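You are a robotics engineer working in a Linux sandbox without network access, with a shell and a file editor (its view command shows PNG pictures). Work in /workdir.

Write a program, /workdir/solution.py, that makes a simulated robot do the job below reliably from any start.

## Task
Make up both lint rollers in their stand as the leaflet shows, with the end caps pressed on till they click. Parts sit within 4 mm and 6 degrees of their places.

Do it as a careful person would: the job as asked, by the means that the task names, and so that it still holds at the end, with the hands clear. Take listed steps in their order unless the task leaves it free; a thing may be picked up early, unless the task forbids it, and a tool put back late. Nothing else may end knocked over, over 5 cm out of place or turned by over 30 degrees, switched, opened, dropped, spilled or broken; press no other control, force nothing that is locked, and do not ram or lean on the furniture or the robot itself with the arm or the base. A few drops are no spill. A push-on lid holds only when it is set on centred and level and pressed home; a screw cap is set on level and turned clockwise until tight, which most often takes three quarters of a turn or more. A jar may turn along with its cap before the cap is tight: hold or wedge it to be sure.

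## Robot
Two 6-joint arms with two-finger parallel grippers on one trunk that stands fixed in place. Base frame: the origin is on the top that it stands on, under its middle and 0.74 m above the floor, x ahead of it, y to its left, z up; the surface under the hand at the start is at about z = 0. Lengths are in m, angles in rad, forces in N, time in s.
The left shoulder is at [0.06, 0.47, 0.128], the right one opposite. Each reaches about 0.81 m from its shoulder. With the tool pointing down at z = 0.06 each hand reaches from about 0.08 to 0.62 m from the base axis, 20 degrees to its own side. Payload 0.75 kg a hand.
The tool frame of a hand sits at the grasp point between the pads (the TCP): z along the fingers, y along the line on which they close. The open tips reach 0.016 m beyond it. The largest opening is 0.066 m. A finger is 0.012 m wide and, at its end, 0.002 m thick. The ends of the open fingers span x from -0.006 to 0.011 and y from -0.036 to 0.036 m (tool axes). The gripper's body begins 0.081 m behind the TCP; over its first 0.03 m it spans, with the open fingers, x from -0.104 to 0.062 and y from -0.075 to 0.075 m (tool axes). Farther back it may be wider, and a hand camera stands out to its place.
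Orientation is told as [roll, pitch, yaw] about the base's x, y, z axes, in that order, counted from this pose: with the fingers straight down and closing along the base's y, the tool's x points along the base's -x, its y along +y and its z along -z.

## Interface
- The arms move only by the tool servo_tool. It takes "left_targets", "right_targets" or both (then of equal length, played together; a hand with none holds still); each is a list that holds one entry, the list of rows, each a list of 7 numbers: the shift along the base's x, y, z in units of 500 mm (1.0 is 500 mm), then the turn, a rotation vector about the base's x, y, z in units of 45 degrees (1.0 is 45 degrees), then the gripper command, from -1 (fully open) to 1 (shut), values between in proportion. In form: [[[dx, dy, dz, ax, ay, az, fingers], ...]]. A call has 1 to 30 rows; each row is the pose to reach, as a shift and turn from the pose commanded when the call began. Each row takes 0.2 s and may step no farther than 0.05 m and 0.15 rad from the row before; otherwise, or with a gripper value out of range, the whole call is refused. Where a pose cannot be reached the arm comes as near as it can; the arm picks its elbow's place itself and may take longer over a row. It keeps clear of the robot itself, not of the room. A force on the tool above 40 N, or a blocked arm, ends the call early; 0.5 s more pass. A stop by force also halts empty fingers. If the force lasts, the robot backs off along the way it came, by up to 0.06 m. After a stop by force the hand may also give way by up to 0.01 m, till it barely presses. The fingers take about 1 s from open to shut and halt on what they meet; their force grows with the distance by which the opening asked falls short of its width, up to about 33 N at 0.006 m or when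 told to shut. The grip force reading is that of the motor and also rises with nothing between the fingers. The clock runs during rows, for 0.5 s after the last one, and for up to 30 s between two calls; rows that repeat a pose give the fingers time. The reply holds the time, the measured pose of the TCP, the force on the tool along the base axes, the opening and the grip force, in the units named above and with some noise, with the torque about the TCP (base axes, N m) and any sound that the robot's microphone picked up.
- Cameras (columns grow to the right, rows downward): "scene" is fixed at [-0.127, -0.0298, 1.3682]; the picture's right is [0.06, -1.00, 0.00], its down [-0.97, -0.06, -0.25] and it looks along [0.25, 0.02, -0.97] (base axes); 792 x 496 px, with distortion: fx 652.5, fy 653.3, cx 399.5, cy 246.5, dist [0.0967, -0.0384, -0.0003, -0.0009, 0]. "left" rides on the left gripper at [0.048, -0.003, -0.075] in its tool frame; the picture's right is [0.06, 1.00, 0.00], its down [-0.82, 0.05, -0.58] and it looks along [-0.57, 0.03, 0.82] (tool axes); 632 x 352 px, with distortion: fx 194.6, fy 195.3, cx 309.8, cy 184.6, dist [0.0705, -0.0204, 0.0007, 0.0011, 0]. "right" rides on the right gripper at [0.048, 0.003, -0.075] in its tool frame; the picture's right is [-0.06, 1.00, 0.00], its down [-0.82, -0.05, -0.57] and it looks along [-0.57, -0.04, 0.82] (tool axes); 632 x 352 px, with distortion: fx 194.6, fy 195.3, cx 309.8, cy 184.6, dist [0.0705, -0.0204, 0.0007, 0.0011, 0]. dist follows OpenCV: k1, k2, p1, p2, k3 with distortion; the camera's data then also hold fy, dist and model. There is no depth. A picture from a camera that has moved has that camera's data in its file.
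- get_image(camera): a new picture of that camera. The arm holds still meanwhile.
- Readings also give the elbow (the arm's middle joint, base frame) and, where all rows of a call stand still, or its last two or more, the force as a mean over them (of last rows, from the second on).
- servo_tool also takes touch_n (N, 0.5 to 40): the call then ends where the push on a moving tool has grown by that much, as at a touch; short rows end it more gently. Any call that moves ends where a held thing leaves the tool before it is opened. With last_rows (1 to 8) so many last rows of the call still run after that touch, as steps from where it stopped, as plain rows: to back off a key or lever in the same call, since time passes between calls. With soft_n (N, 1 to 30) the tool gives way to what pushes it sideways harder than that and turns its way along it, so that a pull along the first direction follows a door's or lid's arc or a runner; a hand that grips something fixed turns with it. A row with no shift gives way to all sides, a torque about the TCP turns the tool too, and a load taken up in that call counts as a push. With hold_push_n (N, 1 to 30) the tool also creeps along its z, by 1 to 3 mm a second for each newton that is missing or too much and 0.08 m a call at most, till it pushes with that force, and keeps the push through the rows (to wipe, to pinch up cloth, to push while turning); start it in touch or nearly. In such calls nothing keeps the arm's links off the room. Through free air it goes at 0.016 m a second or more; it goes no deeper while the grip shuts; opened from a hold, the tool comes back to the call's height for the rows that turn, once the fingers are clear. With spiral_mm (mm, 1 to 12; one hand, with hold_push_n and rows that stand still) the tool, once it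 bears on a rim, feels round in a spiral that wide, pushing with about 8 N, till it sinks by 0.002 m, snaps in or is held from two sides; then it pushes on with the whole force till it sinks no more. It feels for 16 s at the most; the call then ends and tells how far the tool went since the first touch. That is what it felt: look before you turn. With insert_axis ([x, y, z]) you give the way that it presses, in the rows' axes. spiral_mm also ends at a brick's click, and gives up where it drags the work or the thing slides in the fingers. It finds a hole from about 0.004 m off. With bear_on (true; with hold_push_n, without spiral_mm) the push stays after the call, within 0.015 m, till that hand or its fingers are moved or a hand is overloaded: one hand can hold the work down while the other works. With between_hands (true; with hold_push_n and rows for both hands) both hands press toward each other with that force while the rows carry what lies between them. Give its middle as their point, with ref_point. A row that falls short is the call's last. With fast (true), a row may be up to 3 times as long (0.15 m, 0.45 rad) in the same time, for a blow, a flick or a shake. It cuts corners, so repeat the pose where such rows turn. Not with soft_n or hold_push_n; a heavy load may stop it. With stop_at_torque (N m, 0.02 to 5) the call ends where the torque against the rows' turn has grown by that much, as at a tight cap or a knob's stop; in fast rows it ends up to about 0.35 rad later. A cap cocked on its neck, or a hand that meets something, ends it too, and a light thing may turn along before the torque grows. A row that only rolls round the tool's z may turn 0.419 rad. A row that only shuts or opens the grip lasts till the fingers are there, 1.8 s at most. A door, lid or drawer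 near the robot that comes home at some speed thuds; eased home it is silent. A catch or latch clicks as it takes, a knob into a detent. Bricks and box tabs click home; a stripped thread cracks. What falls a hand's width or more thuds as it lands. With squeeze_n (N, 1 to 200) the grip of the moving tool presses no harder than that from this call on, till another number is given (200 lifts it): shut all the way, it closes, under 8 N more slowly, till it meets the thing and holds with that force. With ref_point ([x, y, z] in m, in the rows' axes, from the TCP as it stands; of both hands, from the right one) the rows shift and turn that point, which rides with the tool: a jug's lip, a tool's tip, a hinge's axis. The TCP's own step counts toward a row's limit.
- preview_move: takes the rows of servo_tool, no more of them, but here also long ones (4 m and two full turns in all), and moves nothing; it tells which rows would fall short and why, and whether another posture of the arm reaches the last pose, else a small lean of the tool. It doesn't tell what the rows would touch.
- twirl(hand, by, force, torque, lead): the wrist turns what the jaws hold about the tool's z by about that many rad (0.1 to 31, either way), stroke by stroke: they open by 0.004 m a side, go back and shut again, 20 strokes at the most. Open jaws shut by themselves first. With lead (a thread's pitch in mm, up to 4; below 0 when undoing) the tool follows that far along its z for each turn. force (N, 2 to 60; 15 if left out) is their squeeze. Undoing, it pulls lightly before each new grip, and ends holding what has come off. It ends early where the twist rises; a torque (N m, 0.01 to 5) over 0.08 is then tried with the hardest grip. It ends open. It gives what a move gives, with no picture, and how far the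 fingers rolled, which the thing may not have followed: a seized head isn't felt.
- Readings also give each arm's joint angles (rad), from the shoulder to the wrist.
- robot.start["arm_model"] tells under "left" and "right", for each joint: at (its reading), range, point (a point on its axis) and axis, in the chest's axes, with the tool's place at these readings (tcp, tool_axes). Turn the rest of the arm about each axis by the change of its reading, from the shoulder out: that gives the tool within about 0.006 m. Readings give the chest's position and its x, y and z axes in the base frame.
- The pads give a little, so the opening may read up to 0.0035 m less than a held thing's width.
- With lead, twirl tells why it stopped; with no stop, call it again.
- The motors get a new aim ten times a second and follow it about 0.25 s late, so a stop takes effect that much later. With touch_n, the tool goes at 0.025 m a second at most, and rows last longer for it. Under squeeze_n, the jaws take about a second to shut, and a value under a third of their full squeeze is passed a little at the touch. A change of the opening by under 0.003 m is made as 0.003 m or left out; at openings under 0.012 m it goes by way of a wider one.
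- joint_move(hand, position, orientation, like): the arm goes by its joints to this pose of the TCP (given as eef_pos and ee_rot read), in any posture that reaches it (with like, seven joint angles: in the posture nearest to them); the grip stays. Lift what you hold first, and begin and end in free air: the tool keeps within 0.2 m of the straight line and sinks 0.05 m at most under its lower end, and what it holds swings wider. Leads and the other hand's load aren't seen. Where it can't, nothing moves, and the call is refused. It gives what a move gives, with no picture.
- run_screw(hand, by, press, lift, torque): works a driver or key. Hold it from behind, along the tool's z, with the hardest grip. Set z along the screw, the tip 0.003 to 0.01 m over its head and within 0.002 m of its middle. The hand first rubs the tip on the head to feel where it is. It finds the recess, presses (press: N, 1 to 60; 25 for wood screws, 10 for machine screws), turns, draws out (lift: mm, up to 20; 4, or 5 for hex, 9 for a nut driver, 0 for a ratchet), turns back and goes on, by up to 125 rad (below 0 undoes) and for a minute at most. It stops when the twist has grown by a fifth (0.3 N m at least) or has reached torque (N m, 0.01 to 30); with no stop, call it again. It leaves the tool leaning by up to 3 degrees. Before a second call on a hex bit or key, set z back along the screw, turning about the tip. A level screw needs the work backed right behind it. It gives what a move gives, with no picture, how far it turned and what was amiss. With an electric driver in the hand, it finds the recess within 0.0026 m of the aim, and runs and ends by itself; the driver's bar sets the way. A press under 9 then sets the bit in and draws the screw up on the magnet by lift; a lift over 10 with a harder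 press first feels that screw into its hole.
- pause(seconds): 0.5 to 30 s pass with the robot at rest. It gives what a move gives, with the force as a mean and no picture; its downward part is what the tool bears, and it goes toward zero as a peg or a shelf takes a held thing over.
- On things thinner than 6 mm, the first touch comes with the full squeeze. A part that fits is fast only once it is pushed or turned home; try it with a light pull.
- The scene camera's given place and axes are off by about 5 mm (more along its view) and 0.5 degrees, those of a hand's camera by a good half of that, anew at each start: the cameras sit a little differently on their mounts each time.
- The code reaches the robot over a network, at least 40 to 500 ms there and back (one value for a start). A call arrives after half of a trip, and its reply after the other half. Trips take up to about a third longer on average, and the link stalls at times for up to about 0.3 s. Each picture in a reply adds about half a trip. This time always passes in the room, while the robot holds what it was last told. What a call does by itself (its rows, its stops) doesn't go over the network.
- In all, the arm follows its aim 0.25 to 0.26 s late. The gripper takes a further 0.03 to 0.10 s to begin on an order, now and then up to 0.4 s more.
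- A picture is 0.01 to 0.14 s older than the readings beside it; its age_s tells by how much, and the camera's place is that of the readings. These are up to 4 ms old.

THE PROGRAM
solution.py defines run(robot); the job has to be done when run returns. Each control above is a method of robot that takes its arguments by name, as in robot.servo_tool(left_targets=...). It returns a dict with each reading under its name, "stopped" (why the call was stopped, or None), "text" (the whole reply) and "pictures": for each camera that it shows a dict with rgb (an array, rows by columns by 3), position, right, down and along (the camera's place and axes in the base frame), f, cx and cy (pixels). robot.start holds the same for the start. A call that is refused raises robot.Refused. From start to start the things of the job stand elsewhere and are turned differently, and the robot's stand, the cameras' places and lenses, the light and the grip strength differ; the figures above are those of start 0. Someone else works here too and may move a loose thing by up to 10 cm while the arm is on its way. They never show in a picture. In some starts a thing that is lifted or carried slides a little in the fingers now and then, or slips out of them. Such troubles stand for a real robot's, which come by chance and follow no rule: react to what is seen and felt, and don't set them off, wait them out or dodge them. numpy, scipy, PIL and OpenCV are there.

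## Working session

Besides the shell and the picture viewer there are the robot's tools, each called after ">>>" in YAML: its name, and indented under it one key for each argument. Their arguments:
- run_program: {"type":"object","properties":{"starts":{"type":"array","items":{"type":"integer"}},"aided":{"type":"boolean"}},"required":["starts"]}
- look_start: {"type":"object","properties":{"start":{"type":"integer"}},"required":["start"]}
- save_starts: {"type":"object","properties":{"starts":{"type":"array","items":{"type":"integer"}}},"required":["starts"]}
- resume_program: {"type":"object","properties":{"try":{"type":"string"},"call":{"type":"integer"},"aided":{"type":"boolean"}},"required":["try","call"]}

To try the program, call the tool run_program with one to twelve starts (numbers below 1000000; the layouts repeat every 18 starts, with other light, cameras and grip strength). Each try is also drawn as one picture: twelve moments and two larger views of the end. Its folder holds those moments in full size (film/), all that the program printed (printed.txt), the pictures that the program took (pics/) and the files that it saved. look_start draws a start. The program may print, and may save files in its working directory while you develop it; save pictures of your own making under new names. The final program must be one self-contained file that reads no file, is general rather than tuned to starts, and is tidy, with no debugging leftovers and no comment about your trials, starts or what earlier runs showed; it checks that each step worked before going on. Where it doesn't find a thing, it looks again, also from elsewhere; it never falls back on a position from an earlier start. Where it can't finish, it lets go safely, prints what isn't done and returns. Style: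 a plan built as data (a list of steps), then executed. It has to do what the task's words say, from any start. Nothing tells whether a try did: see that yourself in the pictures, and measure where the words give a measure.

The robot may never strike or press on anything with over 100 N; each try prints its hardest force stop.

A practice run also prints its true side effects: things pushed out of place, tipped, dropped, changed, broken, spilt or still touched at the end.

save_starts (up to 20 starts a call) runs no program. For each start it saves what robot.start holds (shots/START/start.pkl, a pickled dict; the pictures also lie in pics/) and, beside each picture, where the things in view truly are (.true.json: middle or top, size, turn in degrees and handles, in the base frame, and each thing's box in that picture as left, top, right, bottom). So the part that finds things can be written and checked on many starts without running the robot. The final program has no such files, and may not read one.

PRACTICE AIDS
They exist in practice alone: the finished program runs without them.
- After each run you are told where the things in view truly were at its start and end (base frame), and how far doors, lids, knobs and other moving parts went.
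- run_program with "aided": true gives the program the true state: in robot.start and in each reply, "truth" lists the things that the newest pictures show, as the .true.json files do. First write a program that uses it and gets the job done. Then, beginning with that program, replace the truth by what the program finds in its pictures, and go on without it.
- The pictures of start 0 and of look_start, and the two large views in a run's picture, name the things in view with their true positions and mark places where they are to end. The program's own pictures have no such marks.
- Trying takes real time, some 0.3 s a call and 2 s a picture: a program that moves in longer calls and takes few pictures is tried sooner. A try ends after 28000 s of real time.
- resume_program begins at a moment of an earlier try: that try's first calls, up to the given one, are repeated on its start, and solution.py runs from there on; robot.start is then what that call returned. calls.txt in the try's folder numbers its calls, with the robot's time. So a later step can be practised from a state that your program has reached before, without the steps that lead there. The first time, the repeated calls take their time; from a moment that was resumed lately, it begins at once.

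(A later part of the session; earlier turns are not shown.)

```bash
cd /workdir && ls && wc -l parts/*.py src/*.py && cat parts/10_geometry.py parts/20_shapes.py
```

```text
build.py
exp13.py
exp_survey.py
exp_tap.py
parts
pics
reg.pkl
reg2.pkl
runs
shots
snaps.py
solution.py
src
start0
state72.pkl
stub_aided.py
t1.py
t10.py
t11.py
t12.py
t13.py
t14.py
t15.py
t16.py
t2.py
t20.py
t21.py
t22.py
t23.py
t24.py
t25.py
t26.py
t27.py
t28.py
t29.py
t3.py
t4.py
t5.py
t6.py
t7.py
t8.py
t9.py
truth.py
   142 parts/10_geometry.py
   220 parts/20_shapes.py
   280 parts/30_fit.py
    74 parts/40_kinematics.py
   226 parts/50_arm.py
   169 parts/60_planning.py
   126 parts/70_search.py
   118 parts/75_bench.py
   183 parts/80_work.py
  1558 src/core.py
    83 src/dev.py
     3 src/ed.py
    21 src/harness.py
    55 src/kin.py
    41 src/shapefit.py
    29 src/simple.py
    25 src/viz.py
  3353 total
from collections import namedtuple
from functools import lru_cache
from itertools import product

import cv2
import numpy as np
from scipy import ndimage
from scipy.sparse.csgraph import dijkstra
from scipy.spatial.distance import cdist
from scipy.spatial.transform import Rotation

# ---------------------------------------------------------------------------------------------
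# Rigid geometry
# ---------------------------------------------------------------------------------------------

X, Y, Z = np.eye(3)
LEVEL = X + Y
MM = 0.001
DEG = np.pi / 180
random = np.random.default_rng(0)


class Trouble(Exception):
    """A step did not go as it should."""


def length(v):
    return np.linalg.norm(v, axis=-1)


def unit(v):
    return np.asarray(v, float) / np.maximum(length(v), 1e-12)[..., None]


def flat(v):
    """The level part of a vector."""
    return np.asarray(v) * LEVEL


def rot(turn):
    return Rotation.from_rotvec(turn).as_matrix()


def turn_of(R):
    return Rotation.from_matrix(R).as_rotvec()


def swing(a, b):
    """The shortest turn that takes direction a to direction b."""
    axis = np.cross(a, b) + 1e-11 * np.cross(a, [0.6, 0.8, 0.0])
    return unit(axis) * np.arctan2(length(axis), (a * b).sum(-1))[..., None]


def pose(R=np.eye(3), p=np.zeros(3)):
    T = np.zeros(np.broadcast_shapes(np.shape(R)[:-2], np.shape(p)[:-1]) + (4, 4))
    T[..., :3, :3], T[..., :3, 3], T[..., 3, 3] = R, p, 1
    return T


def spun(axis, angle):
    """Poses turned about the x, y or z axis (0, 1 or 2)."""
    T = np.tile(np.eye(4), np.shape(angle) + (1, 1))
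    i, j = (axis + 1) % 3, (axis + 2) % 3
    T[..., i, i] = T[..., j, j] = np.cos(angle)
    T[..., j, i], T[..., i, j] = np.sin(angle), -np.sin(angle)
    return T


def inv(T):
    return np.linalg.inv(T)


def apply(T, points):
    return np.asarray(points) @ T[:3, :3].T + T[:3, 3]


def apply_each(poses, points):
    return points @ poses[..., :3, :3].swapaxes(-1, -2) + poses[..., None, :3, 3]


def shifted(T, shift):
    return pose(T[..., :3, :3], T[..., :3, 3] + shift)


def turned(T, turn, pivot):
    R = rot(turn)
    return pose(R, pivot - R @ pivot) @ T


def difference(A, B):
    """The shift and the turn that take pose B to pose A."""
    turn = turn_of(A[..., :3, :3] @ B[..., :3, :3].swapaxes(-1, -2))
    return np.concatenate([A[..., :3, 3] - B[..., :3, 3], turn], -1)


def between(A, B, count):
    """Poses on the straight way from A to B, without A."""
    move = np.linspace(0, 1, count + 1)[1:, None] * difference(B, A)
    return pose(rot(move[:, 3:]) @ A[:3, :3], A[:3, 3] + move[:, :3])


def axis_pose(foot, axis):
    """A frame at foot whose z runs along axis."""
    return pose(rot(swing(Z, unit(axis))), foot)


def into_span(enter, leave, start, step, low, high):
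    """Narrows the stretch of each ray start + t * step to where it lies between low and high."""
    step = np.where(np.abs(step) < 1e-12, 1e-12, step)
    a, b = (low - start) / step, (high - start) / step
    return np.maximum(enter, np.minimum(a, b)), np.minimum(leave, np.maximum(a, b))


def behind_box(eye, points, low, high):
    enter, leave = 0.0, 1.0
    for k in range(3):
        enter, leave = into_span(enter, leave, eye[k], points[:, k] - eye[k], low[k], high[k])
    return leave > enter


def behind_cylinders(eye, points, cylinders):
    """Which points are hidden from eye by any of the cylinders (z0, z1, radius) round the z axis."""
    z0, z1, radius = np.asarray(cylinders).T[:, :, None]
    ray = points - eye
    a = np.maximum(ray[:, 0] ** 2 + ray[:, 1] ** 2, 1e-14)
    middle = -(ray[:, :2] @ eye[:2]) / a
    half = np.sqrt(np.maximum(middle ** 2 - (eye[:2] @ eye[:2] - radius ** 2) / a, 0))
    enter, leave = into_span(np.maximum(middle - half, 0), np.minimum(middle + half, 1), eye[2], ray[:, 2], z0, z1)
    return (leave > enter).any(0)


def behind_balls(eye, points, centres, radii):
    ray = points - eye
    reach = length(ray)[:, None]
    along = (ray / reach) @ (centres - eye).T
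    nearest = np.clip(along, 0, reach)
    return (((centres - eye) ** 2).sum(1) - 2 * nearest * along + nearest ** 2 < radii ** 2).any(1)


def outside(*beyond):
    """Signed distance from a solid, given how far points lie beyond it along each of its axes."""
    return np.sqrt(sum(np.maximum(b, 0) ** 2 for b in beyond)) + np.minimum(np.maximum.reduce(beyond), 0)
# ---------------------------------------------------------------------------------------------
# Shapes: the edges that each thing shows to a camera, and what it hides
# ---------------------------------------------------------------------------------------------

# What tells the two sides of an edge apart; it is greater on the inner side.
ANY, PALE, BRIGHT, DARK, RED, NOT_RED, BLUE, WOOD = range(8)


def edge_rows(points, along, outward, cue):
    """Edge samples as rows of: point, direction of the edge, direction away from the thing, cue."""
    rows = np.empty((len(points), 10))
    rows[:, 0:3], rows[:, 3:6], rows[:, 6:9], rows[:, 9] = points, along, outward, cue
    return rows


def line_edge(a, b, outward, cue, spacing):
    a, b = np.asarray(a, float), np.asarray(b, float)
    count = max(2, int(length(b - a) / spacing))
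    return edge_rows(a + (b - a) * ((np.arange(count) + 0.5) / count)[:, None], unit(b - a), outward, cue)


def spokes(count):
    angle = (np.arange(count) + 0.5) * 2 * np.pi / count
    return np.column_stack([np.cos(angle), np.sin(angle), 0 * angle])


def round_about(radial):
    return radial[:, [1, 0, 2]] * [-1, 1, 0]


def rectangle_edges(half_x, half_y, z, cue, spacing):
    corners = [(half_x, half_y, z), (-half_x, half_y, z), (-half_x, -half_y, z), (half_x, -half_y, z)]
    return [line_edge(corners[k], corners[(k + 1) % 4], out, cue, spacing) for k, out in enumerate((Y, -X, -Y, X))]


class Lathe:
    """A round part: its outline as (height, radius) in mm, the corners that show as rims, the rings that
    show on its ends and the cylinders (from, to, radius) that enclose it."""

    def __init__(self, outline, rims, cue, rings=(), hull=None, clear=False):
        self.outline = np.array(outline, float) * MM
        self.rims, self.cue, self.rings, self.clear = rims, cue, rings, clear
        self.height, self.radius = self.outline.max(0)
        self.hull = np.array(hull) * MM if hull else [(0.0, self.height, self.radius)]
        self.bands = [(a, b) for a, b in zip(self.outline, self.outline[1:]) if b[0] - a[0] > 1.4 * MM]
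        self.cores = [(a[0] + 0.1 * MM, b[0] - 0.1 * MM, min(a[1], b[1]) - 0.3 * MM) for a, b in self.bands]

    def radius_at(self, z):
        return np.interp(z, *self.outline.T)

    def edges(self, eye, focal):
        rows = [self.flank(eye, focal, a, b) for a, b in self.bands]
        rows += [self.rim(eye, focal, k) for k in self.rims]
        for z, facing in ((0, eye[2] < 0), (self.height, eye[2] > self.height)):
            if facing and abs(unit(eye - Z * z)[2]) > 0.3:
                for radius, cue in self.rings:
                    radial = spokes(self.samples(eye, focal, z, 2 * np.pi * radius * MM))
                    rows.append(edge_rows(radial * radius * MM + Z * z, round_about(radial), radial, cue))
        return np.vstack(rows)

    @staticmethod
    def samples(eye, focal, z, extent, least=10):
        return int(np.clip(extent * focal / length(eye - Z * z) / 3, least, 70))

    def flank(self, eye, focal, a, b):
        """Where the line of sight grazes the band between outline corners a and b."""
        middle = (a[0] + b[0]) / 2
        count = self.samples(eye, focal, middle, (b[0] - a[0]) * length(unit(eye - Z * middle)[:2]), 1)
        z, radius = np.tile(a + (b - a) * ((np.arange(count) + 0.5) / count)[:, None], (2, 1)).T
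        slope = (b[1] - a[1]) / (b[0] - a[0])
        graze = (radius + slope * (eye[2] - z)) / max(length(eye[:2]), 1e-9)
        angle = np.arctan2(eye[1], eye[0]) + np.repeat([1, -1], count) * np.arccos(np.clip(graze, -1, 1))
        radial = np.column_stack([np.cos(angle), np.sin(angle), 0 * angle])
        points = radial * radius[:, None] + Z * z[:, None]
        return edge_rows(points, unit(radial * slope + Z), radial, self.cue)[np.abs(graze) < 0.95]

    def rim(self, eye, focal, k):
        """Outline corner k all round; it has the part's cue where it is seen against the background."""
        closed = np.vstack([[0, 0], self.outline, [self.height, 0]])
        z, radius = closed[k + 1]
        radial = spokes(self.samples(eye, focal, z, 2 * np.pi * radius))
        points = radial * radius + Z * z
        normals = [unit(radial * dz - Z * dr) for dz, dr in np.diff(closed[k:k + 3], axis=0)]
        below, above = (((eye - points) * normal).sum(1) > 0 for normal in normals)
        cue = np.where(below != above, self.cue, ANY)
        rows = edge_rows(points, round_about(radial), unit(normals[0] + normals[1]), cue)
        return rows if self.clear else rows[below | above]

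    def marks(self, T):
        """What a search goes by, as rows of: point, heading away from the part, roundness there, cue."""
        if abs(T[2, 2]) > 0.9:
            return [[self.radius, 0, T[2, 3] + max(T[2, 2], 0) * self.height, 0, 0, self.cue]]
        return [[*apply(T, Z * z), side * np.pi / 2, self.radius_at(z), self.cue]
                for z in np.linspace(0.05, 0.95, 10) * self.height for side in (1, -1)]

    def hides(self, eye, points):
        return np.zeros(len(points), bool) if self.clear else behind_cylinders(eye, points, self.cores)

    def distance(self, points):
        radial, z = np.hypot(points[..., 0], points[..., 1]), points[..., 2]
        return np.minimum.reduce([outside(radial - radius, np.maximum(z0 - z, z - z1)) for z0, z1, radius in self.hull])

    def balls(self):
        """Balls (x, y, z, radius) that fill the part."""
        rows = []
        for z0, z1, radius in self.hull:
            size = min(radius, max((z1 - z0) / 2, 4 * MM), 12 * MM)
            ring = spokes(6 if radius > size else 1) * (radius - size)
            for z in np.linspace(z0 + size, z1 - size, int(np.ceil((z1 - z0) / size / 2))):
                rows += [[x, y, z, size] for x, y, _ in ring]
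        return np.array(rows)


class Box:
    """A solid between two corners, with any edges of it that are looked for."""

    def __init__(self, low, high, rows=()):
        self.low, self.high, self.rows = np.array(low, float), np.array(high, float), rows

    def edges(self, eye, focal):
        return np.vstack(self.rows)

    def marks(self, T):
        rows = np.vstack(self.rows)
        rows = rows[np.abs(rows[:, 3:6] @ T[2, :3]) < 0.1]
        return [[*apply(T, row[:3]), np.arctan2(*(T[:3, :3] @ row[6:9])[1::-1]), 0, row[9]]
                for row in rows[::len(rows) // 24]]

    def hides(self, eye, points):
        return behind_box(eye, points, self.low + 0.4 * MM, self.high - 0.4 * MM)

    def distance(self, points):
        return outside(*(np.maximum(self.low[k] - points[..., k], points[..., k] - self.high[k]) for k in range(3)))


class Balls:
    def __init__(self, centres, radii):
        self.centres, self.radii = centres.reshape(-1, 3), np.resize(radii, centres.size // 3)

    def distance(self, points):
        return (cdist(points.reshape(-1, 3), self.centres) - self.radii).min(1).reshape(points.shape[:-1])


class Board(Box):
    """The felt board with its wooden frame."""
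    half, height = np.array([0.140, 0.350]), 0.008

    def __init__(self):
        felt = np.vstack(rectangle_edges(*self.half - 0.0055, self.height, WOOD, 0.008))
        felt[:, 6:9] *= -1
        super().__init__([*-self.half, -0.02], [*self.half, self.height], [felt])


class Stand(Box):
    """The block with its two holes (sideways place, radius), each named as it is labelled."""
    half, height, depth = np.array([0.042, 0.085]), 0.046, 0.038
    holes = {"HOME": (0.0423, 0.0111), "TRAVEL": (-0.046, 0.0091)}

    def __init__(self):
        rows = rectangle_edges(*self.half, self.height, ANY, 0.004)
        for y, radius in self.holes.values():
            radial = spokes(32)
            rows.append(edge_rows(radial * radius + [0, y, self.height], round_about(radial), radial, DARK))
        for corner in self.half * [(1, 1), (1, -1), (-1, 1), (-1, -1)]:
            rows.append(line_edge([*corner, 0.012], [*corner, self.height], unit([*np.sign(corner), 0]), ANY, 0.005))
        super().__init__([*-self.half, 0], [*self.half, self.height], rows)

    def edges(self, eye, focal):
        rows = np.vstack(self.rows)
        beyond = rows[:, :3] + unit(rows[:, :3] - eye) * 0.01
        rows[(rows[:, 9] == ANY) & ~self.hides(eye, beyond), 9] = NOT_RED
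        return rows


class Fingers:
    """The fingers as their hand's camera sees them: x, y beyond half the opening and z in mm, in tool axes."""
    lines = [((4.8, -0.2, 15.6), (-3.9, 0.2, 14.9), (0, -1, 1), 0.8),
             ((-2.4, 0.2, 12.6), (-24.0, 6.2, -47.2), (-0.3, -1, 0), 2.0),
             ((8.0, 1.6, 17.4), (15.5, 17.3, -19.7), (1, 0, 1), 1.5),
             ((23.7, 10.7, -43.1), (26.0, 22.2, -44.8), (1, 0, 1), 1.0)]
    corners = [(5, 0, 16), (8, 1.6, 18), (-4, 0, 15), (-24, 6, -47), (-24, 9, -75), (-24, 120, -75), (15, 90, -40)]

    def __init__(self, opening):
        self.opening = opening

    def place(self, points, side):
        return (np.array(points) * MM + Y * self.opening / 2) * [1, side, 1]

    def edges(self, eye, focal):
        return np.vstack([line_edge(*self.place([a, b], side), np.multiply(outward, [1, side, 1]), DARK, spacing * MM)
                          for side in (1, -1) for a, b, outward, spacing in self.lines])

    def hides(self, eye, points):
        return np.zeros(len(points), bool)


PARTS = {
    "pink handle": Lathe([(0, 7), (1, 7.9), (42, 7.9), (56, 9.4), (63, 9.4), (73, 8), (77, 8), (77, 17.5), (80, 17.5),
                          (80, 10.8), (144, 10.8), (146, 8.7), (146, 3.9), (153.8, 3.9), (155, 2.7)],
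                         rims=(1, 7, 8, 10, 14), cue=RED, hull=[(0, 77, 9.4), (77, 80, 17.5), (80, 155, 11)]),
    "white handle": Lathe([(0, 9), (1, 10), (49, 10), (70, 12.1), (82, 12.1), (99, 9.8), (106, 10.8), (106, 26),
                           (108, 26), (108, 21.9), (112, 21.9), (112, 4), (222.8, 4), (224, 2.8)],
                          rims=(1, 7, 8, 10, 13), cue=PALE, hull=[(0, 106, 12), (106, 112, 26), (112, 224, 4)]),
    "short roll": Lathe([(0, 16.1), (64, 16.1)], rims=(0, 1), cue=PALE, rings=[(12.6, DARK)]),
    "long roll": Lathe([(0, 19.5), (100, 19.5)], rims=(0, 1), cue=PALE, rings=[(16.8, DARK)]),
    "spool": Lathe([(0, 13.5), (1.3, 14.9), (100.7, 14.9), (102, 13.5)], rims=(1, 2), cue=BLUE, rings=[(4.5, DARK)]),
    "pink cap": Lathe([(0, 16.4), (14.4, 16.4), (16, 14.8)], rims=(0, 1, 2), cue=RED),
    "white cap": Lathe([(0, 19.4), (14.4, 19.4), (16, 17.8)], rims=(0, 1, 2), cue=PALE),
    "cover": Lathe([(0, 25), (130, 25)], rims=(0, 1), cue=ANY, clear=True),
}
SHAPES = {
    "board": Board(),
    "stand": Stand(),
    "leaflet": Box([0, -0.21, 0], [0.1, 0.21, 0.303],
                   [line_edge([0, -0.21, z], [0, 0.21, z], out, BRIGHT, 0.008) for z, out in ((0.003, -Z), (0.303, Z))]
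                   + [line_edge([0, y, 0], [0, y, 0.303], Y * np.sign(y), BRIGHT, 0.008) for y in (-0.21, 0.21)]),
    "tub": Box([-0.1175, -0.0875, 0], [0.1175, 0.0875, 0.09],
               [rows[4:-4] for rows in rectangle_edges(0.1175, 0.0875, 0.09, BRIGHT, 0.005)]),
    **PARTS,
}
```

```bash
cd /workdir && cat parts/30_fit.py
```

```text
# ---------------------------------------------------------------------------------------------
# Fitting the shapes' edges to pictures
# ---------------------------------------------------------------------------------------------

STEP = 0.5          # px between the samples across an edge
EDGE_NOISE = 1.2    # px; neighbouring samples err together, so this is more than their scatter


class Frame:
    """A pose, in the world or riding on another frame."""

    def __init__(self, T, parent=None):
        self.T, self.parent = T, parent

    @property
    def world(self):
        return self.parent.world @ self.T if self.parent else self.T

    def rides_on(self, other):
        return self is other or (self.parent is not None and self.parent.rides_on(other))

    def attach(self, parent):
        self.T, self.parent = (inv(parent.world) if parent else np.eye(4)) @ self.world, parent


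class Thing(Frame):
    def __init__(self, name, T, parent=None, shape=None):
        super().__init__(T, parent)
        self.name, self.shape = name, shape or SHAPES[name]

    def at(self, height):
        return apply(self.world, Z * height)

    @property
    def axis(self):
        return self.world[:3, 2]

    @property
    def middle(self):
        return self.at(self.shape.height / 2)

    def hides(self, eye, points):
        back = inv(self.world)
        return self.shape.hides(apply(back, eye), apply(back, points))

    def distance(self, points):
        return self.shape.distance(apply(inv(self.world), points))


def camera_pose(picture):
    axes = np.column_stack([picture["right"], picture["down"], picture["along"]])
    return pose(rot(turn_of(axes)), picture["position"])


class View(Frame):
    """A picture with its lens, its camera's pose and what of the robot stands in its way."""

    def __init__(self, picture):
        super().__init__(camera_pose(picture))
        self.rgb = cv2.GaussianBlur(picture["rgb"].astype(np.float32), (0, 0), 0.6)
        self.focal = np.array([picture["f"], picture.get("fy", picture["f"])])
        self.centre = np.array([picture["cx"], picture["cy"]])
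        self.dist = np.array(picture.get("dist", np.zeros(5)), float)
        self.size = np.array(self.rgb.shape[1::-1])
        self.free = np.ones(self.rgb.shape[:2], bool)
        self.robot_balls, self.placed = None, False

    @property
    def eye(self):
        return self.world[:3, 3]

    def project(self, points):
        """Pixels of world points; those far outside the field of view land far outside the picture."""
        local = apply(inv(self.world), points)
        depth = np.maximum(local[..., 2], 1e-4)
        x, y = local[..., 0] / depth, local[..., 1] / depth
        k1, k2, p1, p2 = self.dist[:4]
        r2 = np.minimum(x * x + y * y, 1.1 * ((self.size / 2 / self.focal) ** 2).sum())
        gain = 1 + k1 * r2 + k2 * r2 * r2 + 2 * np.clip(p1 * y + p2 * x, -0.02, 0.02)
        return np.stack([x * gain + p2 * r2, y * gain + p1 * r2], -1) * self.focal + self.centre

    def rays(self, pixels):
        plane = ((np.asarray(pixels, float) - self.centre) / self.focal).reshape(-1, 1, 2)
        plane = cv2.undistortPoints(plane, np.eye(3), self.dist).reshape(-1, 2)
        return unit(np.column_stack([plane, np.ones(len(plane))]) @ self.world[:3, :3].T)

    def shows(self, points, things=()):
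        """Which points lie in the picture, with neither the robot nor any of the things before them."""
        pixels = self.project(points)
        seen = ((pixels > 3) & (pixels < self.size - 4)).all(-1)
        column, row = np.rint(pixels[seen]).astype(int).T
        seen[seen] = self.free[row, column]
        if self.robot_balls is not None:
            seen[seen] = ~behind_balls(self.eye, points[seen], *self.robot_balls)
        for thing in things:
            seen[seen] = ~thing.hides(self.eye, points[seen])
        return seen

    def sample(self, pixels, image=None):
        pixels = pixels.astype(np.float32)
        image = self.rgb if image is None else image
        return cv2.remap(image, pixels[..., 0], pixels[..., 1], cv2.INTER_LINEAR, borderMode=cv2.BORDER_REPLICATE)


class Loose:
    """How far a fit may move a frame: spreads of shift and turn, in axes of its parent, about a pivot of its own."""

    def __init__(self, frame, shift, turn, pivot=np.zeros(3), axes=np.eye(3)):
        self.frame, self.start, self.pivot = frame, frame.T, np.asarray(pivot, float)
        spread = np.concatenate([np.broadcast_to(shift, 3), np.broadcast_to(turn, 3)])
        self.basis = (np.kron(np.eye(2), axes) * spread)[:, spread > 0]

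    @classmethod
    def within(cls, frame, covariance):
        loose = cls(frame, 1.0, 1.0)
        loose.basis = np.linalg.cholesky(covariance)
        return loose

    def set(self, x):
        move = self.basis @ x
        self.frame.T = shifted(turned(self.start, move[3:], apply(self.start, self.pivot)), move[:3])

    def slopes(self, points, pull):
        """How pull . point changes with each parameter, for points that ride on the frame."""
        R = self.frame.parent.world[:3, :3] if self.frame.parent else np.eye(3)
        arm = points - apply(self.frame.world, self.pivot)
        return np.hstack([pull @ R, np.cross(arm, pull) @ R]) @ self.basis


def cue_fits(inner, outer):
    """For each cue, how well the colours on the two sides of an edge go with it (0 to 1)."""
    red, green, blue = np.moveaxis(np.log((inner + 12) / (outer + 12)), -1, 0)
    light = (red + green + blue) / 6
    tells = np.stack([0 * light + 0.04, np.maximum(light, 0.04), light, -light,
                      red - green + 0.6 * np.maximum(light, 0), blue - red, blue - red, green - blue])
    return 1 / (1 + np.exp(np.clip(0.5 - tells / 0.03, -20, 20)))


class Outline:
    """The edges of one thing that one view shows, and how the picture runs across them."""

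    def __init__(self, view, thing, others):
        self.view, self.thing = view, thing
        T = thing.world
        rows = thing.shape.edges(apply(inv(T), view.eye), view.focal[0])
        rows = rows[view.shows(apply(T, rows[:, :3]), {thing, *others})]
        self.local, self.cue = rows[:, :3], rows[:, 9].astype(int)
        points = apply(T, self.local)
        self.pixels = view.project(points)
        slope = (view.project(points[:, None] + 1e-5 * np.eye(3)) - self.pixels[:, None]) / 1e-5
        along, outward = (np.einsum("nk,nkj->nj", rows[:, k:k + 3] @ T[:3, :3].T, slope) for k in (3, 6))
        across = unit(along[:, ::-1] * [1, -1])
        self.across = across * np.where((across * outward).sum(1) < 0, -1, 1)[:, None]
        self.pull = np.einsum("nkj,nj->nk", slope, self.across)

    def slopes(self, loose):
        points = apply(self.thing.world, self.local)
        return np.hstack([each.slopes(points, self.pull)
                          * (int(self.thing.rides_on(each.frame)) - int(self.view.rides_on(each.frame)))
                          for each in loose])

    def moved(self):
        return ((self.view.project(apply(self.thing.world, self.local)) - self.pixels) * self.across).sum(1)

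    def scan(self, reach):
        """Offsets across the edges; there the steepness of the picture, and how like each edge it is (0 to 1)."""
        offsets = np.arange(-reach - 2, reach + 2 + STEP / 2, STEP)
        pixels = self.pixels[:, None] + self.across[:, None] * offsets[:, None]
        aside = (self.across[:, ::-1] * [1.2, -1.2])[:, None]
        colour = sum(self.view.sample(pixels + k * aside) for k in (-1, 0, 1)) / 3
        steep = length(colour[:, 5:-3] - colour[:, 3:-5]) / np.sqrt(3)
        right_way = cue_fits(colour[:, :-8], colour[:, 8:])[self.cue, np.arange(len(self.cue))]
        contrast = steep / (colour[:, 4:-4].mean(-1) + 40)
        likeness = contrast ** 2 / (contrast ** 2 + 0.02 ** 2) * (0.25 + 0.75 * right_way)
        return offsets[4:-4], steep, likeness

    def match(self, reach):
        """For each sample, how far off the best edge within reach lies and how good it is."""
        offsets, steep, likeness = self.scan(np.ceil(reach) + 1)
        before, here, after = steep[:, :-2], steep[:, 1:-1], steep[:, 2:]
        peaks = ((here >= before) & (here > after)) * likeness[:, 1:-1]
        best = (peaks * np.sqrt(here) * np.exp(-(offsets[1:-1] / reach) ** 2)).argmax(1)
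        before, here, after, good = (a[np.arange(len(best)), best] for a in (before, here, after, peaks))
        between = np.clip((after - before) / np.maximum(4 * here - 2 * before - 2 * after, 1e-6), -0.5, 0.5)
        return offsets[1:-1][best] + STEP * between, good


class Fit:
    """Moves the loose frames till the things' edges lie on the edges in the views."""

    def __init__(self, views, things, loose, others=()):
        self.views, self.things, self.loose, self.others = views, things, loose, [*things, *others]
        for each in loose:
            each.start = each.frame.T
        self.cuts = np.cumsum([each.basis.shape[1] for each in loose])
        self.x = np.zeros(self.cuts[-1])
        self.covariance = np.eye(len(self.x))

    def set(self, x):
        self.x = x
        for each, part in zip(self.loose, np.split(x, self.cuts[:-1])):
            each.set(part)

    def outlines(self):
        found = (Outline(view, thing, self.others) for view in self.views for thing in self.things)
        return [outline for outline in found if len(outline.local)]

    def search(self, rounds=(1.0, 0.3)):
        """Tries many poses at once, each round in a narrower share of the allowed spread."""
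        for share in rounds:
            outlines = self.outlines()
            if not outlines:
                break
            slopes = np.vstack([outline.slopes(self.loose) for outline in outlines]).astype(np.float32)
            reach = int(np.clip(3 * share * np.percentile(length(slopes), 80), 4, 45))
            likeness = []
            for outline in outlines:
                _, steep, like = outline.scan(reach)
                likeness.append(like * (steep / (ndimage.maximum_filter1d(steep, 7) + 1e-6)) ** 4)
            chosen = random.permutation(len(slopes))[:350]
            self.set(self.x + self.anneal(slopes[chosen] / STEP, np.vstack(likeness)[chosen], share))
        return self

    def anneal(self, slopes, likeness, share):
        middle, last = likeness.shape[1] // 2, likeness.shape[1] - 1
        rows = np.arange(len(slopes)) * likeness.shape[1]
        elite, scatter = np.zeros((1, len(self.x))), share * np.eye(len(self.x))
        for width in np.geomspace(max(middle / 8, 1.5), 1.0, 7):
            table = ndimage.gaussian_filter1d(ndimage.maximum_filter1d(likeness, 2 * int(width) + 1), width)
            table[:, [0, last]] = table.mean()
            tries = elite[random.integers(len(elite), size=900)] + random.normal(size=(900, len(self.x))) @ scatter.T
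            tries[:len(elite)] = elite
            places = np.clip(tries.astype(np.float32) @ slopes.T + (middle + 0.5), 0, last).astype(np.int32)
            score = table.ravel()[places + rows].mean(1) - 0.006 * ((self.x + tries) ** 2).sum(1)
            elite = tries[np.argsort(-score)[:40]]
            scatter = 0.6 * np.linalg.cholesky(np.atleast_2d(np.cov(elite.T)) + 1e-6 * np.eye(len(self.x)))
        return elite[0]

    def refine(self, reaches=(3.0, 2.0, 1.5)):
        """Robust least squares on the nearest edges."""
        for reach in reaches:
            outlines = self.outlines()
            if not outlines:
                break
            wanted, good = np.hstack([outline.match(reach) for outline in outlines])
            slopes = np.vstack([outline.slopes(self.loose) for outline in outlines])
            step = np.zeros(len(self.x))
            for scale in np.geomspace(reach, max(reach / 4, 0.45), 6):
                weight = good / (1 + ((wanted - slopes @ step) / scale) ** 2) ** 2 / EDGE_NOISE ** 2
                self.covariance = np.linalg.inv(slopes.T * weight @ slopes + np.eye(len(step)))
                step = self.covariance @ (slopes.T * weight @ wanted - self.x)
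            self.set(self.x + step)
        return self

    def doubt(self, which=0):
        """Covariance of the shift and turn of one loose frame."""
        span = slice(self.cuts[which - 1] if which else 0, self.cuts[which])
        return self.loose[which].basis @ self.covariance[span, span] @ self.loose[which].basis.T


def support(views, thing, others=()):
    """The share of a thing's expected edges that the views bear out, and how many samples that rests on."""
    outlines = [Outline(view, thing, others) for view in views]
    matches = [outline.match(1.5) for outline in outlines if len(outline.local)]
    if not matches:
        return 0.0, 0
    offset, good = np.hstack(matches)
    return float(np.mean(good * np.exp(-(offset / 1.2) ** 2))), len(good)


def best_fit(views, thing, others, shift, turn, pivot, scales=(1,)):
    """Fits a thing with its spreads scaled in several ways and keeps the best; gives the support for that."""
    start, results = thing.T, []
    for scale in scales:
        thing.T = start
        Fit(views, [thing], [Loose(thing, np.multiply(shift, scale), np.multiply(turn, scale), pivot)],
            others).search().refine()
        results.append((support(views, thing, others), thing.T))
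    found, thing.T = max(results, key=lambda result: result[0][0])
    return found
```

```bash
cd /workdir && cat parts/40_kinematics.py parts/50_arm.py
```

```text
# ---------------------------------------------------------------------------------------------
# The arm's build. Joint angles may be stacked along any leading axes.
# ---------------------------------------------------------------------------------------------

SIDES = {"left": 1.0, "right": -1.0}
SHOULDER = np.array([0.06, 0.47, 0.128])
UPPER_ARM, FOREARM, HAND = np.array([0.05955, 0.0, 0.3]), 0.3, 0.1997
CHAIN = [(pose(), 2), (pose(), 1), (shifted(spun(1, -90 * DEG), UPPER_ARM), 1), (pose(p=X * FOREARM), 0),
         (pose(), 1), (pose(), 0)]
TOOL = shifted(spun(1, 90 * DEG), X * HAND)
HAND_CAMERA = np.array([0.0475, -0.0028, -0.0753])
FINGERS_DOWN = np.diag([-1.0, 1.0, -1.0])
LOWEST = np.array([-3.054, -1.815, 0.035, -3.054, -1.833, -3.054])
HIGHEST = np.array([3.054, 1.222, 3.107, 3.054, 2.199, 3.054])
WIDEST = 0.066
SWEEP = np.array([0.5, 0.5, 0.45, 0.2, 0.25, 0.13])     # about how far the hand sweeps for a radian of each joint
MASSES = [(1, UPPER_ARM / 2, 0.8), (2, X * 0.15, 0.85), (5, np.array([0.08, 0.0, 0.01]), 0.75)]

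# Balls (x, y, z, radius) that enclose each link; those of a finger are counted from its inner face.
UPPER_ARM_BALLS = MM * np.array([(0, 0, 160, 42), (0, 0, 220, 42), (0, 0, 285, 42), (60, 0, 300, 72)])
FOREARM_BALLS = MM * np.array([(75, 0, 0, 50), (130, 0, 0, 45), (185, 0, 0, 45), (240, 0, 0, 45), (295, 0, 0, 47)])
GRIPPER_BALLS = MM * np.array([(0, 0, -160, 44), (0, 0, -122, 44), (-82, 0, -113, 37), (-50, 0, -122, 30),
                               (53, 0, -84, 30), (32, 0, -105, 22),
                               *((x, y, -92, 21) for x in (-9, 9) for y in (-58, -35, -12, 12, 35, 58))])
FINGER_BALLS = MM * np.array([(side * x, y, z, radius) for side in (-1, 1) for x, y, z, radius in (
    (3, 1.5, 13.5, 2.5), (4, 3, 6, 3), (5, 5, -1, 4.5), (7, 7.5, -10, 5.5), (9, 10, -20, 7), (12, 13, -31, 8.5),
    (15, 16, -43, 11), (9, 22, -62, 15), (8, 24, -76, 16))])


def links(base, joints):
    """The frames of the six links, then the tool's."""
    frames = []
    for k, (offset, axis) in enumerate(CHAIN):
        base = base @ offset @ spun(axis, joints[..., k])
        frames.append(base)
    return [*frames, base @ TOOL]


def joints_for(base, tool, bend, margin=0.15):
    """The angles that put the tool at a pose, the wrist bent down (1) or up (-1); NaN where it is out of reach."""
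    wrist = inv(base) @ tool @ inv(TOOL)
    x, y, z = np.moveaxis(wrist[..., :3, 3], -1, 0)
    upper, skew = length(UPPER_ARM), np.arctan2(UPPER_ARM[0], UPPER_ARM[2])
    cosine = (x * x + y * y + z * z - upper ** 2 - FOREARM ** 2) / (2 * upper * FOREARM)
    elbow = np.arccos(np.clip(cosine, -1, 1))
    waist = np.arctan2(y, x)
    lean = np.arctan2(np.hypot(x, y), z) - np.arctan2(FOREARM * np.sin(elbow), upper + FOREARM * np.cos(elbow))
    M = spun(1, 90 * DEG - lean - elbow) @ spun(2, -waist) @ wrist
    joints = np.stack(np.broadcast_arrays(
        waist, lean - skew, elbow + skew, np.arctan2(bend * M[..., 1, 0], -bend * M[..., 2, 0]),
        bend * np.arccos(np.clip(M[..., 0, 0], -1, 1)), np.arctan2(bend * M[..., 0, 1], bend * M[..., 0, 2])), -1)
    within = (elbow > 0.1 + 2 * margin) & ((joints > LOWEST + margin) & (joints < HIGHEST - margin)).all(-1)
    return np.where(within[..., None], joints, np.nan)


def leverage(frames, point):
    """For each joint, a row: how a point that rides on the tool shifts, and how it turns."""
    axes = np.array([frame[:3, axis] for frame, (_, axis) in zip(frames, CHAIN)])
    return np.hstack([np.cross(axes, point - np.array(frames)[:6, :3, 3]), axes])


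def load(joints):
    """The torque that the arm's own weight puts on each joint."""
    frames = links(pose(), joints)
    return sum(-9.81 * mass * leverage(frames, apply(frames[link], centre))[:, 2] * (np.arange(6) <= link)
               for link, centre, mass in MASSES)


def body_balls(frames, opening):
    """Centres and radii of the balls of a whole arm, from the shoulder out."""
    finger = FINGER_BALLS + [0, opening / 2, 0, 0]
    groups = [(1, UPPER_ARM_BALLS), (2, FOREARM_BALLS), (6, GRIPPER_BALLS), (6, finger), (6, finger * [1, -1, 1, 1])]
    return (np.concatenate([apply_each(frames[link], balls[:, :3]) for link, balls in groups], -2),
            np.concatenate([balls[:, 3] for _, balls in groups]))
# ---------------------------------------------------------------------------------------------
# One arm: where it truly is, and how to bring its soft joints to a pose
# ---------------------------------------------------------------------------------------------

SAG = np.array([0.0, 3.7, 1.9, 13.0, 10.0, 0.0]) / 1000             # rad per N m of its own weight
FRICTION = np.array([3.2, 16.5, 7.0, 4.2, 5.5, 2.5]) / 1000         # rad that a moving joint trails its command
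STIFFNESS = np.array([120.0, 150.0, 300.0, 120.0, 75.0, 75.0])      # N m per rad

# What lies between the readings and the truth: joint offsets, joint flex, the base's pose, the camera's mount.
OFFSETS, FLEX, BASE, MOUNT = (slice(k, k + 6) for k in (0, 6, 12, 18))
ERROR_SPREAD = np.array([0.025] * 6 + [0.0, 0.005, 0.005, 0.02, 0.02, 0.02]
                        + [0.012, 0.012, 0.003, 0.007, 0.007, 0.007] + [0.003] * 3 + [0.007] * 3)
UNEXPLAINED = np.diag([0.8 * MM] * 3 + [0.15 * DEG] * 3) ** 2


def nudged(T, move):
    return pose(rot(move[..., 3:]) @ T[:3, :3], T[:3, 3] + move[..., :3])


class Arm:
    def __init__(self, robot, side):
        self.robot, self.side, self.held, self.sounds = robot, side, None, []
        self.shoulder = pose(p=SHOULDER * [1, SIDES[side], 1])
        self.signs = np.array([-SIDES[side], 1, 1, -SIDES[side], 1, -SIDES[side]])
        self.error, self.doubt = np.zeros(24), np.diag(ERROR_SPREAD ** 2)
        self.lead = np.array([-FRICTION, FRICTION])
        self.hand, self.grip = Frame(pose()), WIDEST
        self.take(robot.start)
        self.aim = None
        tool, camera = self.told_tool(self.reading), camera_pose(robot.start["pictures"][side])
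        self.told_mount = pose((inv(tool) @ camera)[:3, :3], HAND_CAMERA * [1, SIDES[side], 1])
        self.told_offset = difference(camera, tool @ self.told_mount)[:3]

    # Where the arm is

    @property
    def base(self):
        return nudged(self.shoulder, self.error[BASE])

    @property
    def mount(self):
        return nudged(self.told_mount, self.error[MOUNT])

    @property
    def joints(self):
        return self.reading + self.deflection(self.reading, self.error)

    @staticmethod
    def deflection(reading, error):
        return error[..., OFFSETS] + error[..., FLEX] * load(reading)

    def reading_for(self, joints):
        return joints - self.deflection(joints - self.deflection(joints, self.error), self.error)

    def told_tool(self, reading):
        return links(self.shoulder, reading)[-1]

    def tool(self, joints):
        return links(self.base, joints)[-1]

    def balls(self):
        return body_balls(links(self.base, self.joints), self.opening)

    def reach(self, tools):
        """The joint angles for tool poses near the present one."""
        joints = joints_for(self.base, tools, np.sign(self.joints[4]), margin=0.0)
        if np.isnan(joints).any():
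            raise Trouble(f"the {self.side} hand cannot reach on from here")
        return joints

    def take(self, reply):
        """Takes in the readings of a reply."""
        self.opening = reply[f"{self.side}_opening"]
        self.reading = np.delete(reply[f"{self.side}_joint angles"], 2) * self.signs
        R = Rotation.from_euler("xyz", reply[f"{self.side}_ee_rot"]).as_matrix() @ FINGERS_DOWN
        self.read_as(pose(R, reply[f"{self.side}_eef_pos"]))
        self.sounds += [line for line in reply["text"].splitlines() if line.startswith("heard")]
        if reply["stopped"]:
            self.aim = None
            raise Trouble(f"the {self.side} arm stopped: {reply['stopped']}")

    def read_as(self, tool):
        """Brings the joint readings in line with the finer reading of the tool's pose."""
        frames, weight = links(self.shoulder, self.reading), np.array([4, 4, 4, 1, 1, 1])
        slopes = leverage(frames, tool[:3, 3]) * weight
        miss = difference(tool, frames[-1]) * weight
        self.reading = self.reading + np.linalg.solve(slopes @ slopes.T + 0.005 * np.eye(6), slopes @ miss)
        self.hand.T = self.tool(self.joints)

    def camera_model(self):
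        """Where the camera should be by what is known of the errors, and how that depends on them."""
        errors = self.error + 1e-6 * np.eye(25, 24, -1)
        tools = links(nudged(self.shoulder, errors[:, BASE]), self.reading + self.deflection(self.reading, errors))[-1]
        cameras = tools @ nudged(self.told_mount, errors[:, MOUNT])
        return cameras[0], difference(cameras[1:], cameras[0]).T / 1e-6

    def find_fingers(self, picture):
        """Learns from the fingers' edges how the camera sits on the hand."""
        view = View(picture)
        view.T = self.told_mount
        fingers = Thing("fingers", pose(), shape=Fingers(self.opening))
        fit = Fit([view], [fingers], [Loose(view, 2.5 * MM, 0.3 * DEG)]).search().refine()
        if support([view], fingers)[0] > 0.5:
            self.error[MOUNT], self.doubt[MOUNT, MOUNT] = difference(view.T, self.told_mount), fit.doubt()

    def view_of(self, picture):
        """A picture of the hand's camera, placed by the readings and with the fingers masked."""
        self.read_as(shifted(camera_pose(picture), -self.told_offset) @ inv(self.told_mount))
        view, fingers = View(picture), Fingers(self.opening)
        view.T = self.hand.T @ self.mount
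        mask = np.zeros(view.free.shape, np.uint8)
        for side in (1, -1):
            corners = view.project(apply(self.hand.T, fingers.place(fingers.corners, side)))
            cv2.fillConvexPoly(mask, cv2.convexHull(corners.astype(np.int32)), 1)
        view.free = cv2.dilate(mask, np.ones((9, 9))) == 0
        return view

    def learn_from(self, view, landmarks, others):
        """Places a fresh view by the landmarks in it, and learns the arm's errors from that (a Kalman update)."""
        expected, slopes = self.camera_model()
        loose = Loose.within(view, slopes @ self.doubt @ slopes.T + UNEXPLAINED)
        fit = Fit([view], landmarks, [loose], others).search().refine()
        shares, counts = np.transpose([support([view], each, others) for each in landmarks])
        if counts.sum() < 15 or shares @ counts < 0.45 * counts.sum() or (shares[counts > 30] < 0.35).any():
            view.T = expected
            return False
        gain = self.doubt @ slopes.T @ inv(loose.basis).T
        self.error = self.error + gain @ fit.x
        self.doubt = self.doubt - gain @ (np.eye(6) - fit.covariance) @ gain.T
        self.hand.T = view.T @ inv(self.mount)
        return True

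    # Moving

    def aim_for(self, reading, way):
        """The command that ends at a reading, each joint coming from below (1), above (-1) or resting (0)."""
        return reading - SAG * load(reading) + (self.lead[0] * (1 - way) + self.lead[1] * (1 + way)) / 2

    def send(self, aim):
        tool = self.told_tool(aim)
        angles = Rotation.from_matrix(tool[:3, :3] @ FINGERS_DOWN).as_euler("xyz")
        try:
            reply = self.robot.joint_move(hand=self.side, position=tool[:3, 3].tolist(), orientation=angles.tolist(),
                                          like=np.insert(aim * self.signs, 2, 0).tolist())
        except self.robot.Refused as refusal:
            raise Trouble(f"a move of the {self.side} arm was refused: {refusal}")
        self.aim = aim
        self.take(reply)

    def move(self, joints):
        """One move by the joints through free air; what it falls short by tells how much they trail."""
        goal = self.reading_for(joints)
        way = np.sign(goal - self.reading) * (np.abs(goal - self.reading) * SWEEP > 0.35 * MM)
        self.send(self.aim_for(goal, way))
        short = np.clip(goal - self.reading, -0.006, 0.006) * np.array([0.6, 0.6, 0.5, 0.3, 0.3, 0.2])
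        usual = np.array([-FRICTION, FRICTION])
        self.lead = np.clip(self.lead + short * [way < 0, way > 0], usual - 0.012, usual + 0.012)

    def follow(self, path):
        for joints in path:
            start = self.joints
            for share in np.linspace(0, 1, int(np.abs(joints - start).max() / 0.6) + 2)[1:]:
                self.move(start + share * (joints - start))

    def relax(self):
        """Takes the strain off the joints, so that they do not creep on."""
        self.send(self.aim_for(self.reading, 0))

    def goal_for(self, tools):
        """Joint angles that move the hand, as last seen or read, to these poses."""
        return self.reach(tools @ inv(self.hand.T) @ self.tool(self.joints))

    def settle(self, tool, tolerance, point=np.zeros(3)):
        """Moves till a point of the tool lies within tolerance of where the pose puts it; height counts half."""
        def miss():
            return length((apply(self.hand.T, point) - apply(self.tool(goal), point)) * [1, 1, 0.5])

        goal = self.goal_for(tool)
        for tries_left in range(5, -1, -1):
            self.move(goal)
            if miss() < tolerance or not tries_left:
                self.relax()
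                if miss() < 1.3 * tolerance:
                    break

    def play(self, aims, **options):
        """Sends joint commands as servo rows."""
        if self.aim is None:
            self.relax()
        for first in range(0, len(aims), 30):
            batch = np.array(aims[first:first + 30])
            moves = difference(self.told_tool(batch), self.told_tool(self.aim)) / np.repeat([0.5, 45 * DEG], 3)
            rows = np.column_stack([moves, np.full(len(batch), 1 - 2 * self.grip / WIDEST)])
            reply = self.robot.servo_tool(**{f"{self.side}_targets": [rows.tolist()]}, **options)
            self.aim = batch[-1]
            self.take(reply)

    def glide(self, tool, step):
        """A straight move at one step a row, for the way to and from the work."""
        if self.aim is None:
            self.relax()
        move = difference(tool, self.hand.T)
        count = int(max(length(move[:3]) / step, length(move[3:]) / 0.06)) + 1
        readings = np.array([self.reading, *map(self.reading_for, self.goal_for(between(self.hand.T, tool, count)))])
        ways = np.clip(np.diff(readings, axis=0) * count / 0.001, -1, 1)
        aims = [self.aim_for(reading, way) for reading, way in zip(readings, [ways[0], *ways])]
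        rest = self.aim_for(readings[-1], 0)
        self.play([*self.ramp(self.aim, aims[0]), *aims[1:], aims[-1], aims[-1], *self.ramp(aims[-1], rest)])

    @staticmethod
    def ramp(start, end):
        return np.linspace(start, end, int(np.abs(end - start).max() / 0.012) + 2)[1:]

    def push(self, force, point):
        """Bears on what the tool touches with a force that acts at a point, then eases off again."""
        torque = leverage(links(self.base, self.joints), point)[:, :3] @ force
        strained = self.aim_for(self.reading, np.tanh(torque / 0.5)) + torque / STIFFNESS
        rest = self.aim_for(self.reading, 0)
        self.play([*self.ramp(rest, strained), strained, strained, strained, *self.ramp(strained, rest)[::-2][::-1]])

    def set_grip(self, opening, squeeze=200):
        if opening != self.grip:
            if self.aim is None:
                self.relax()
            self.grip = opening
            self.play([self.aim] * 2, squeeze_n=squeeze)
```

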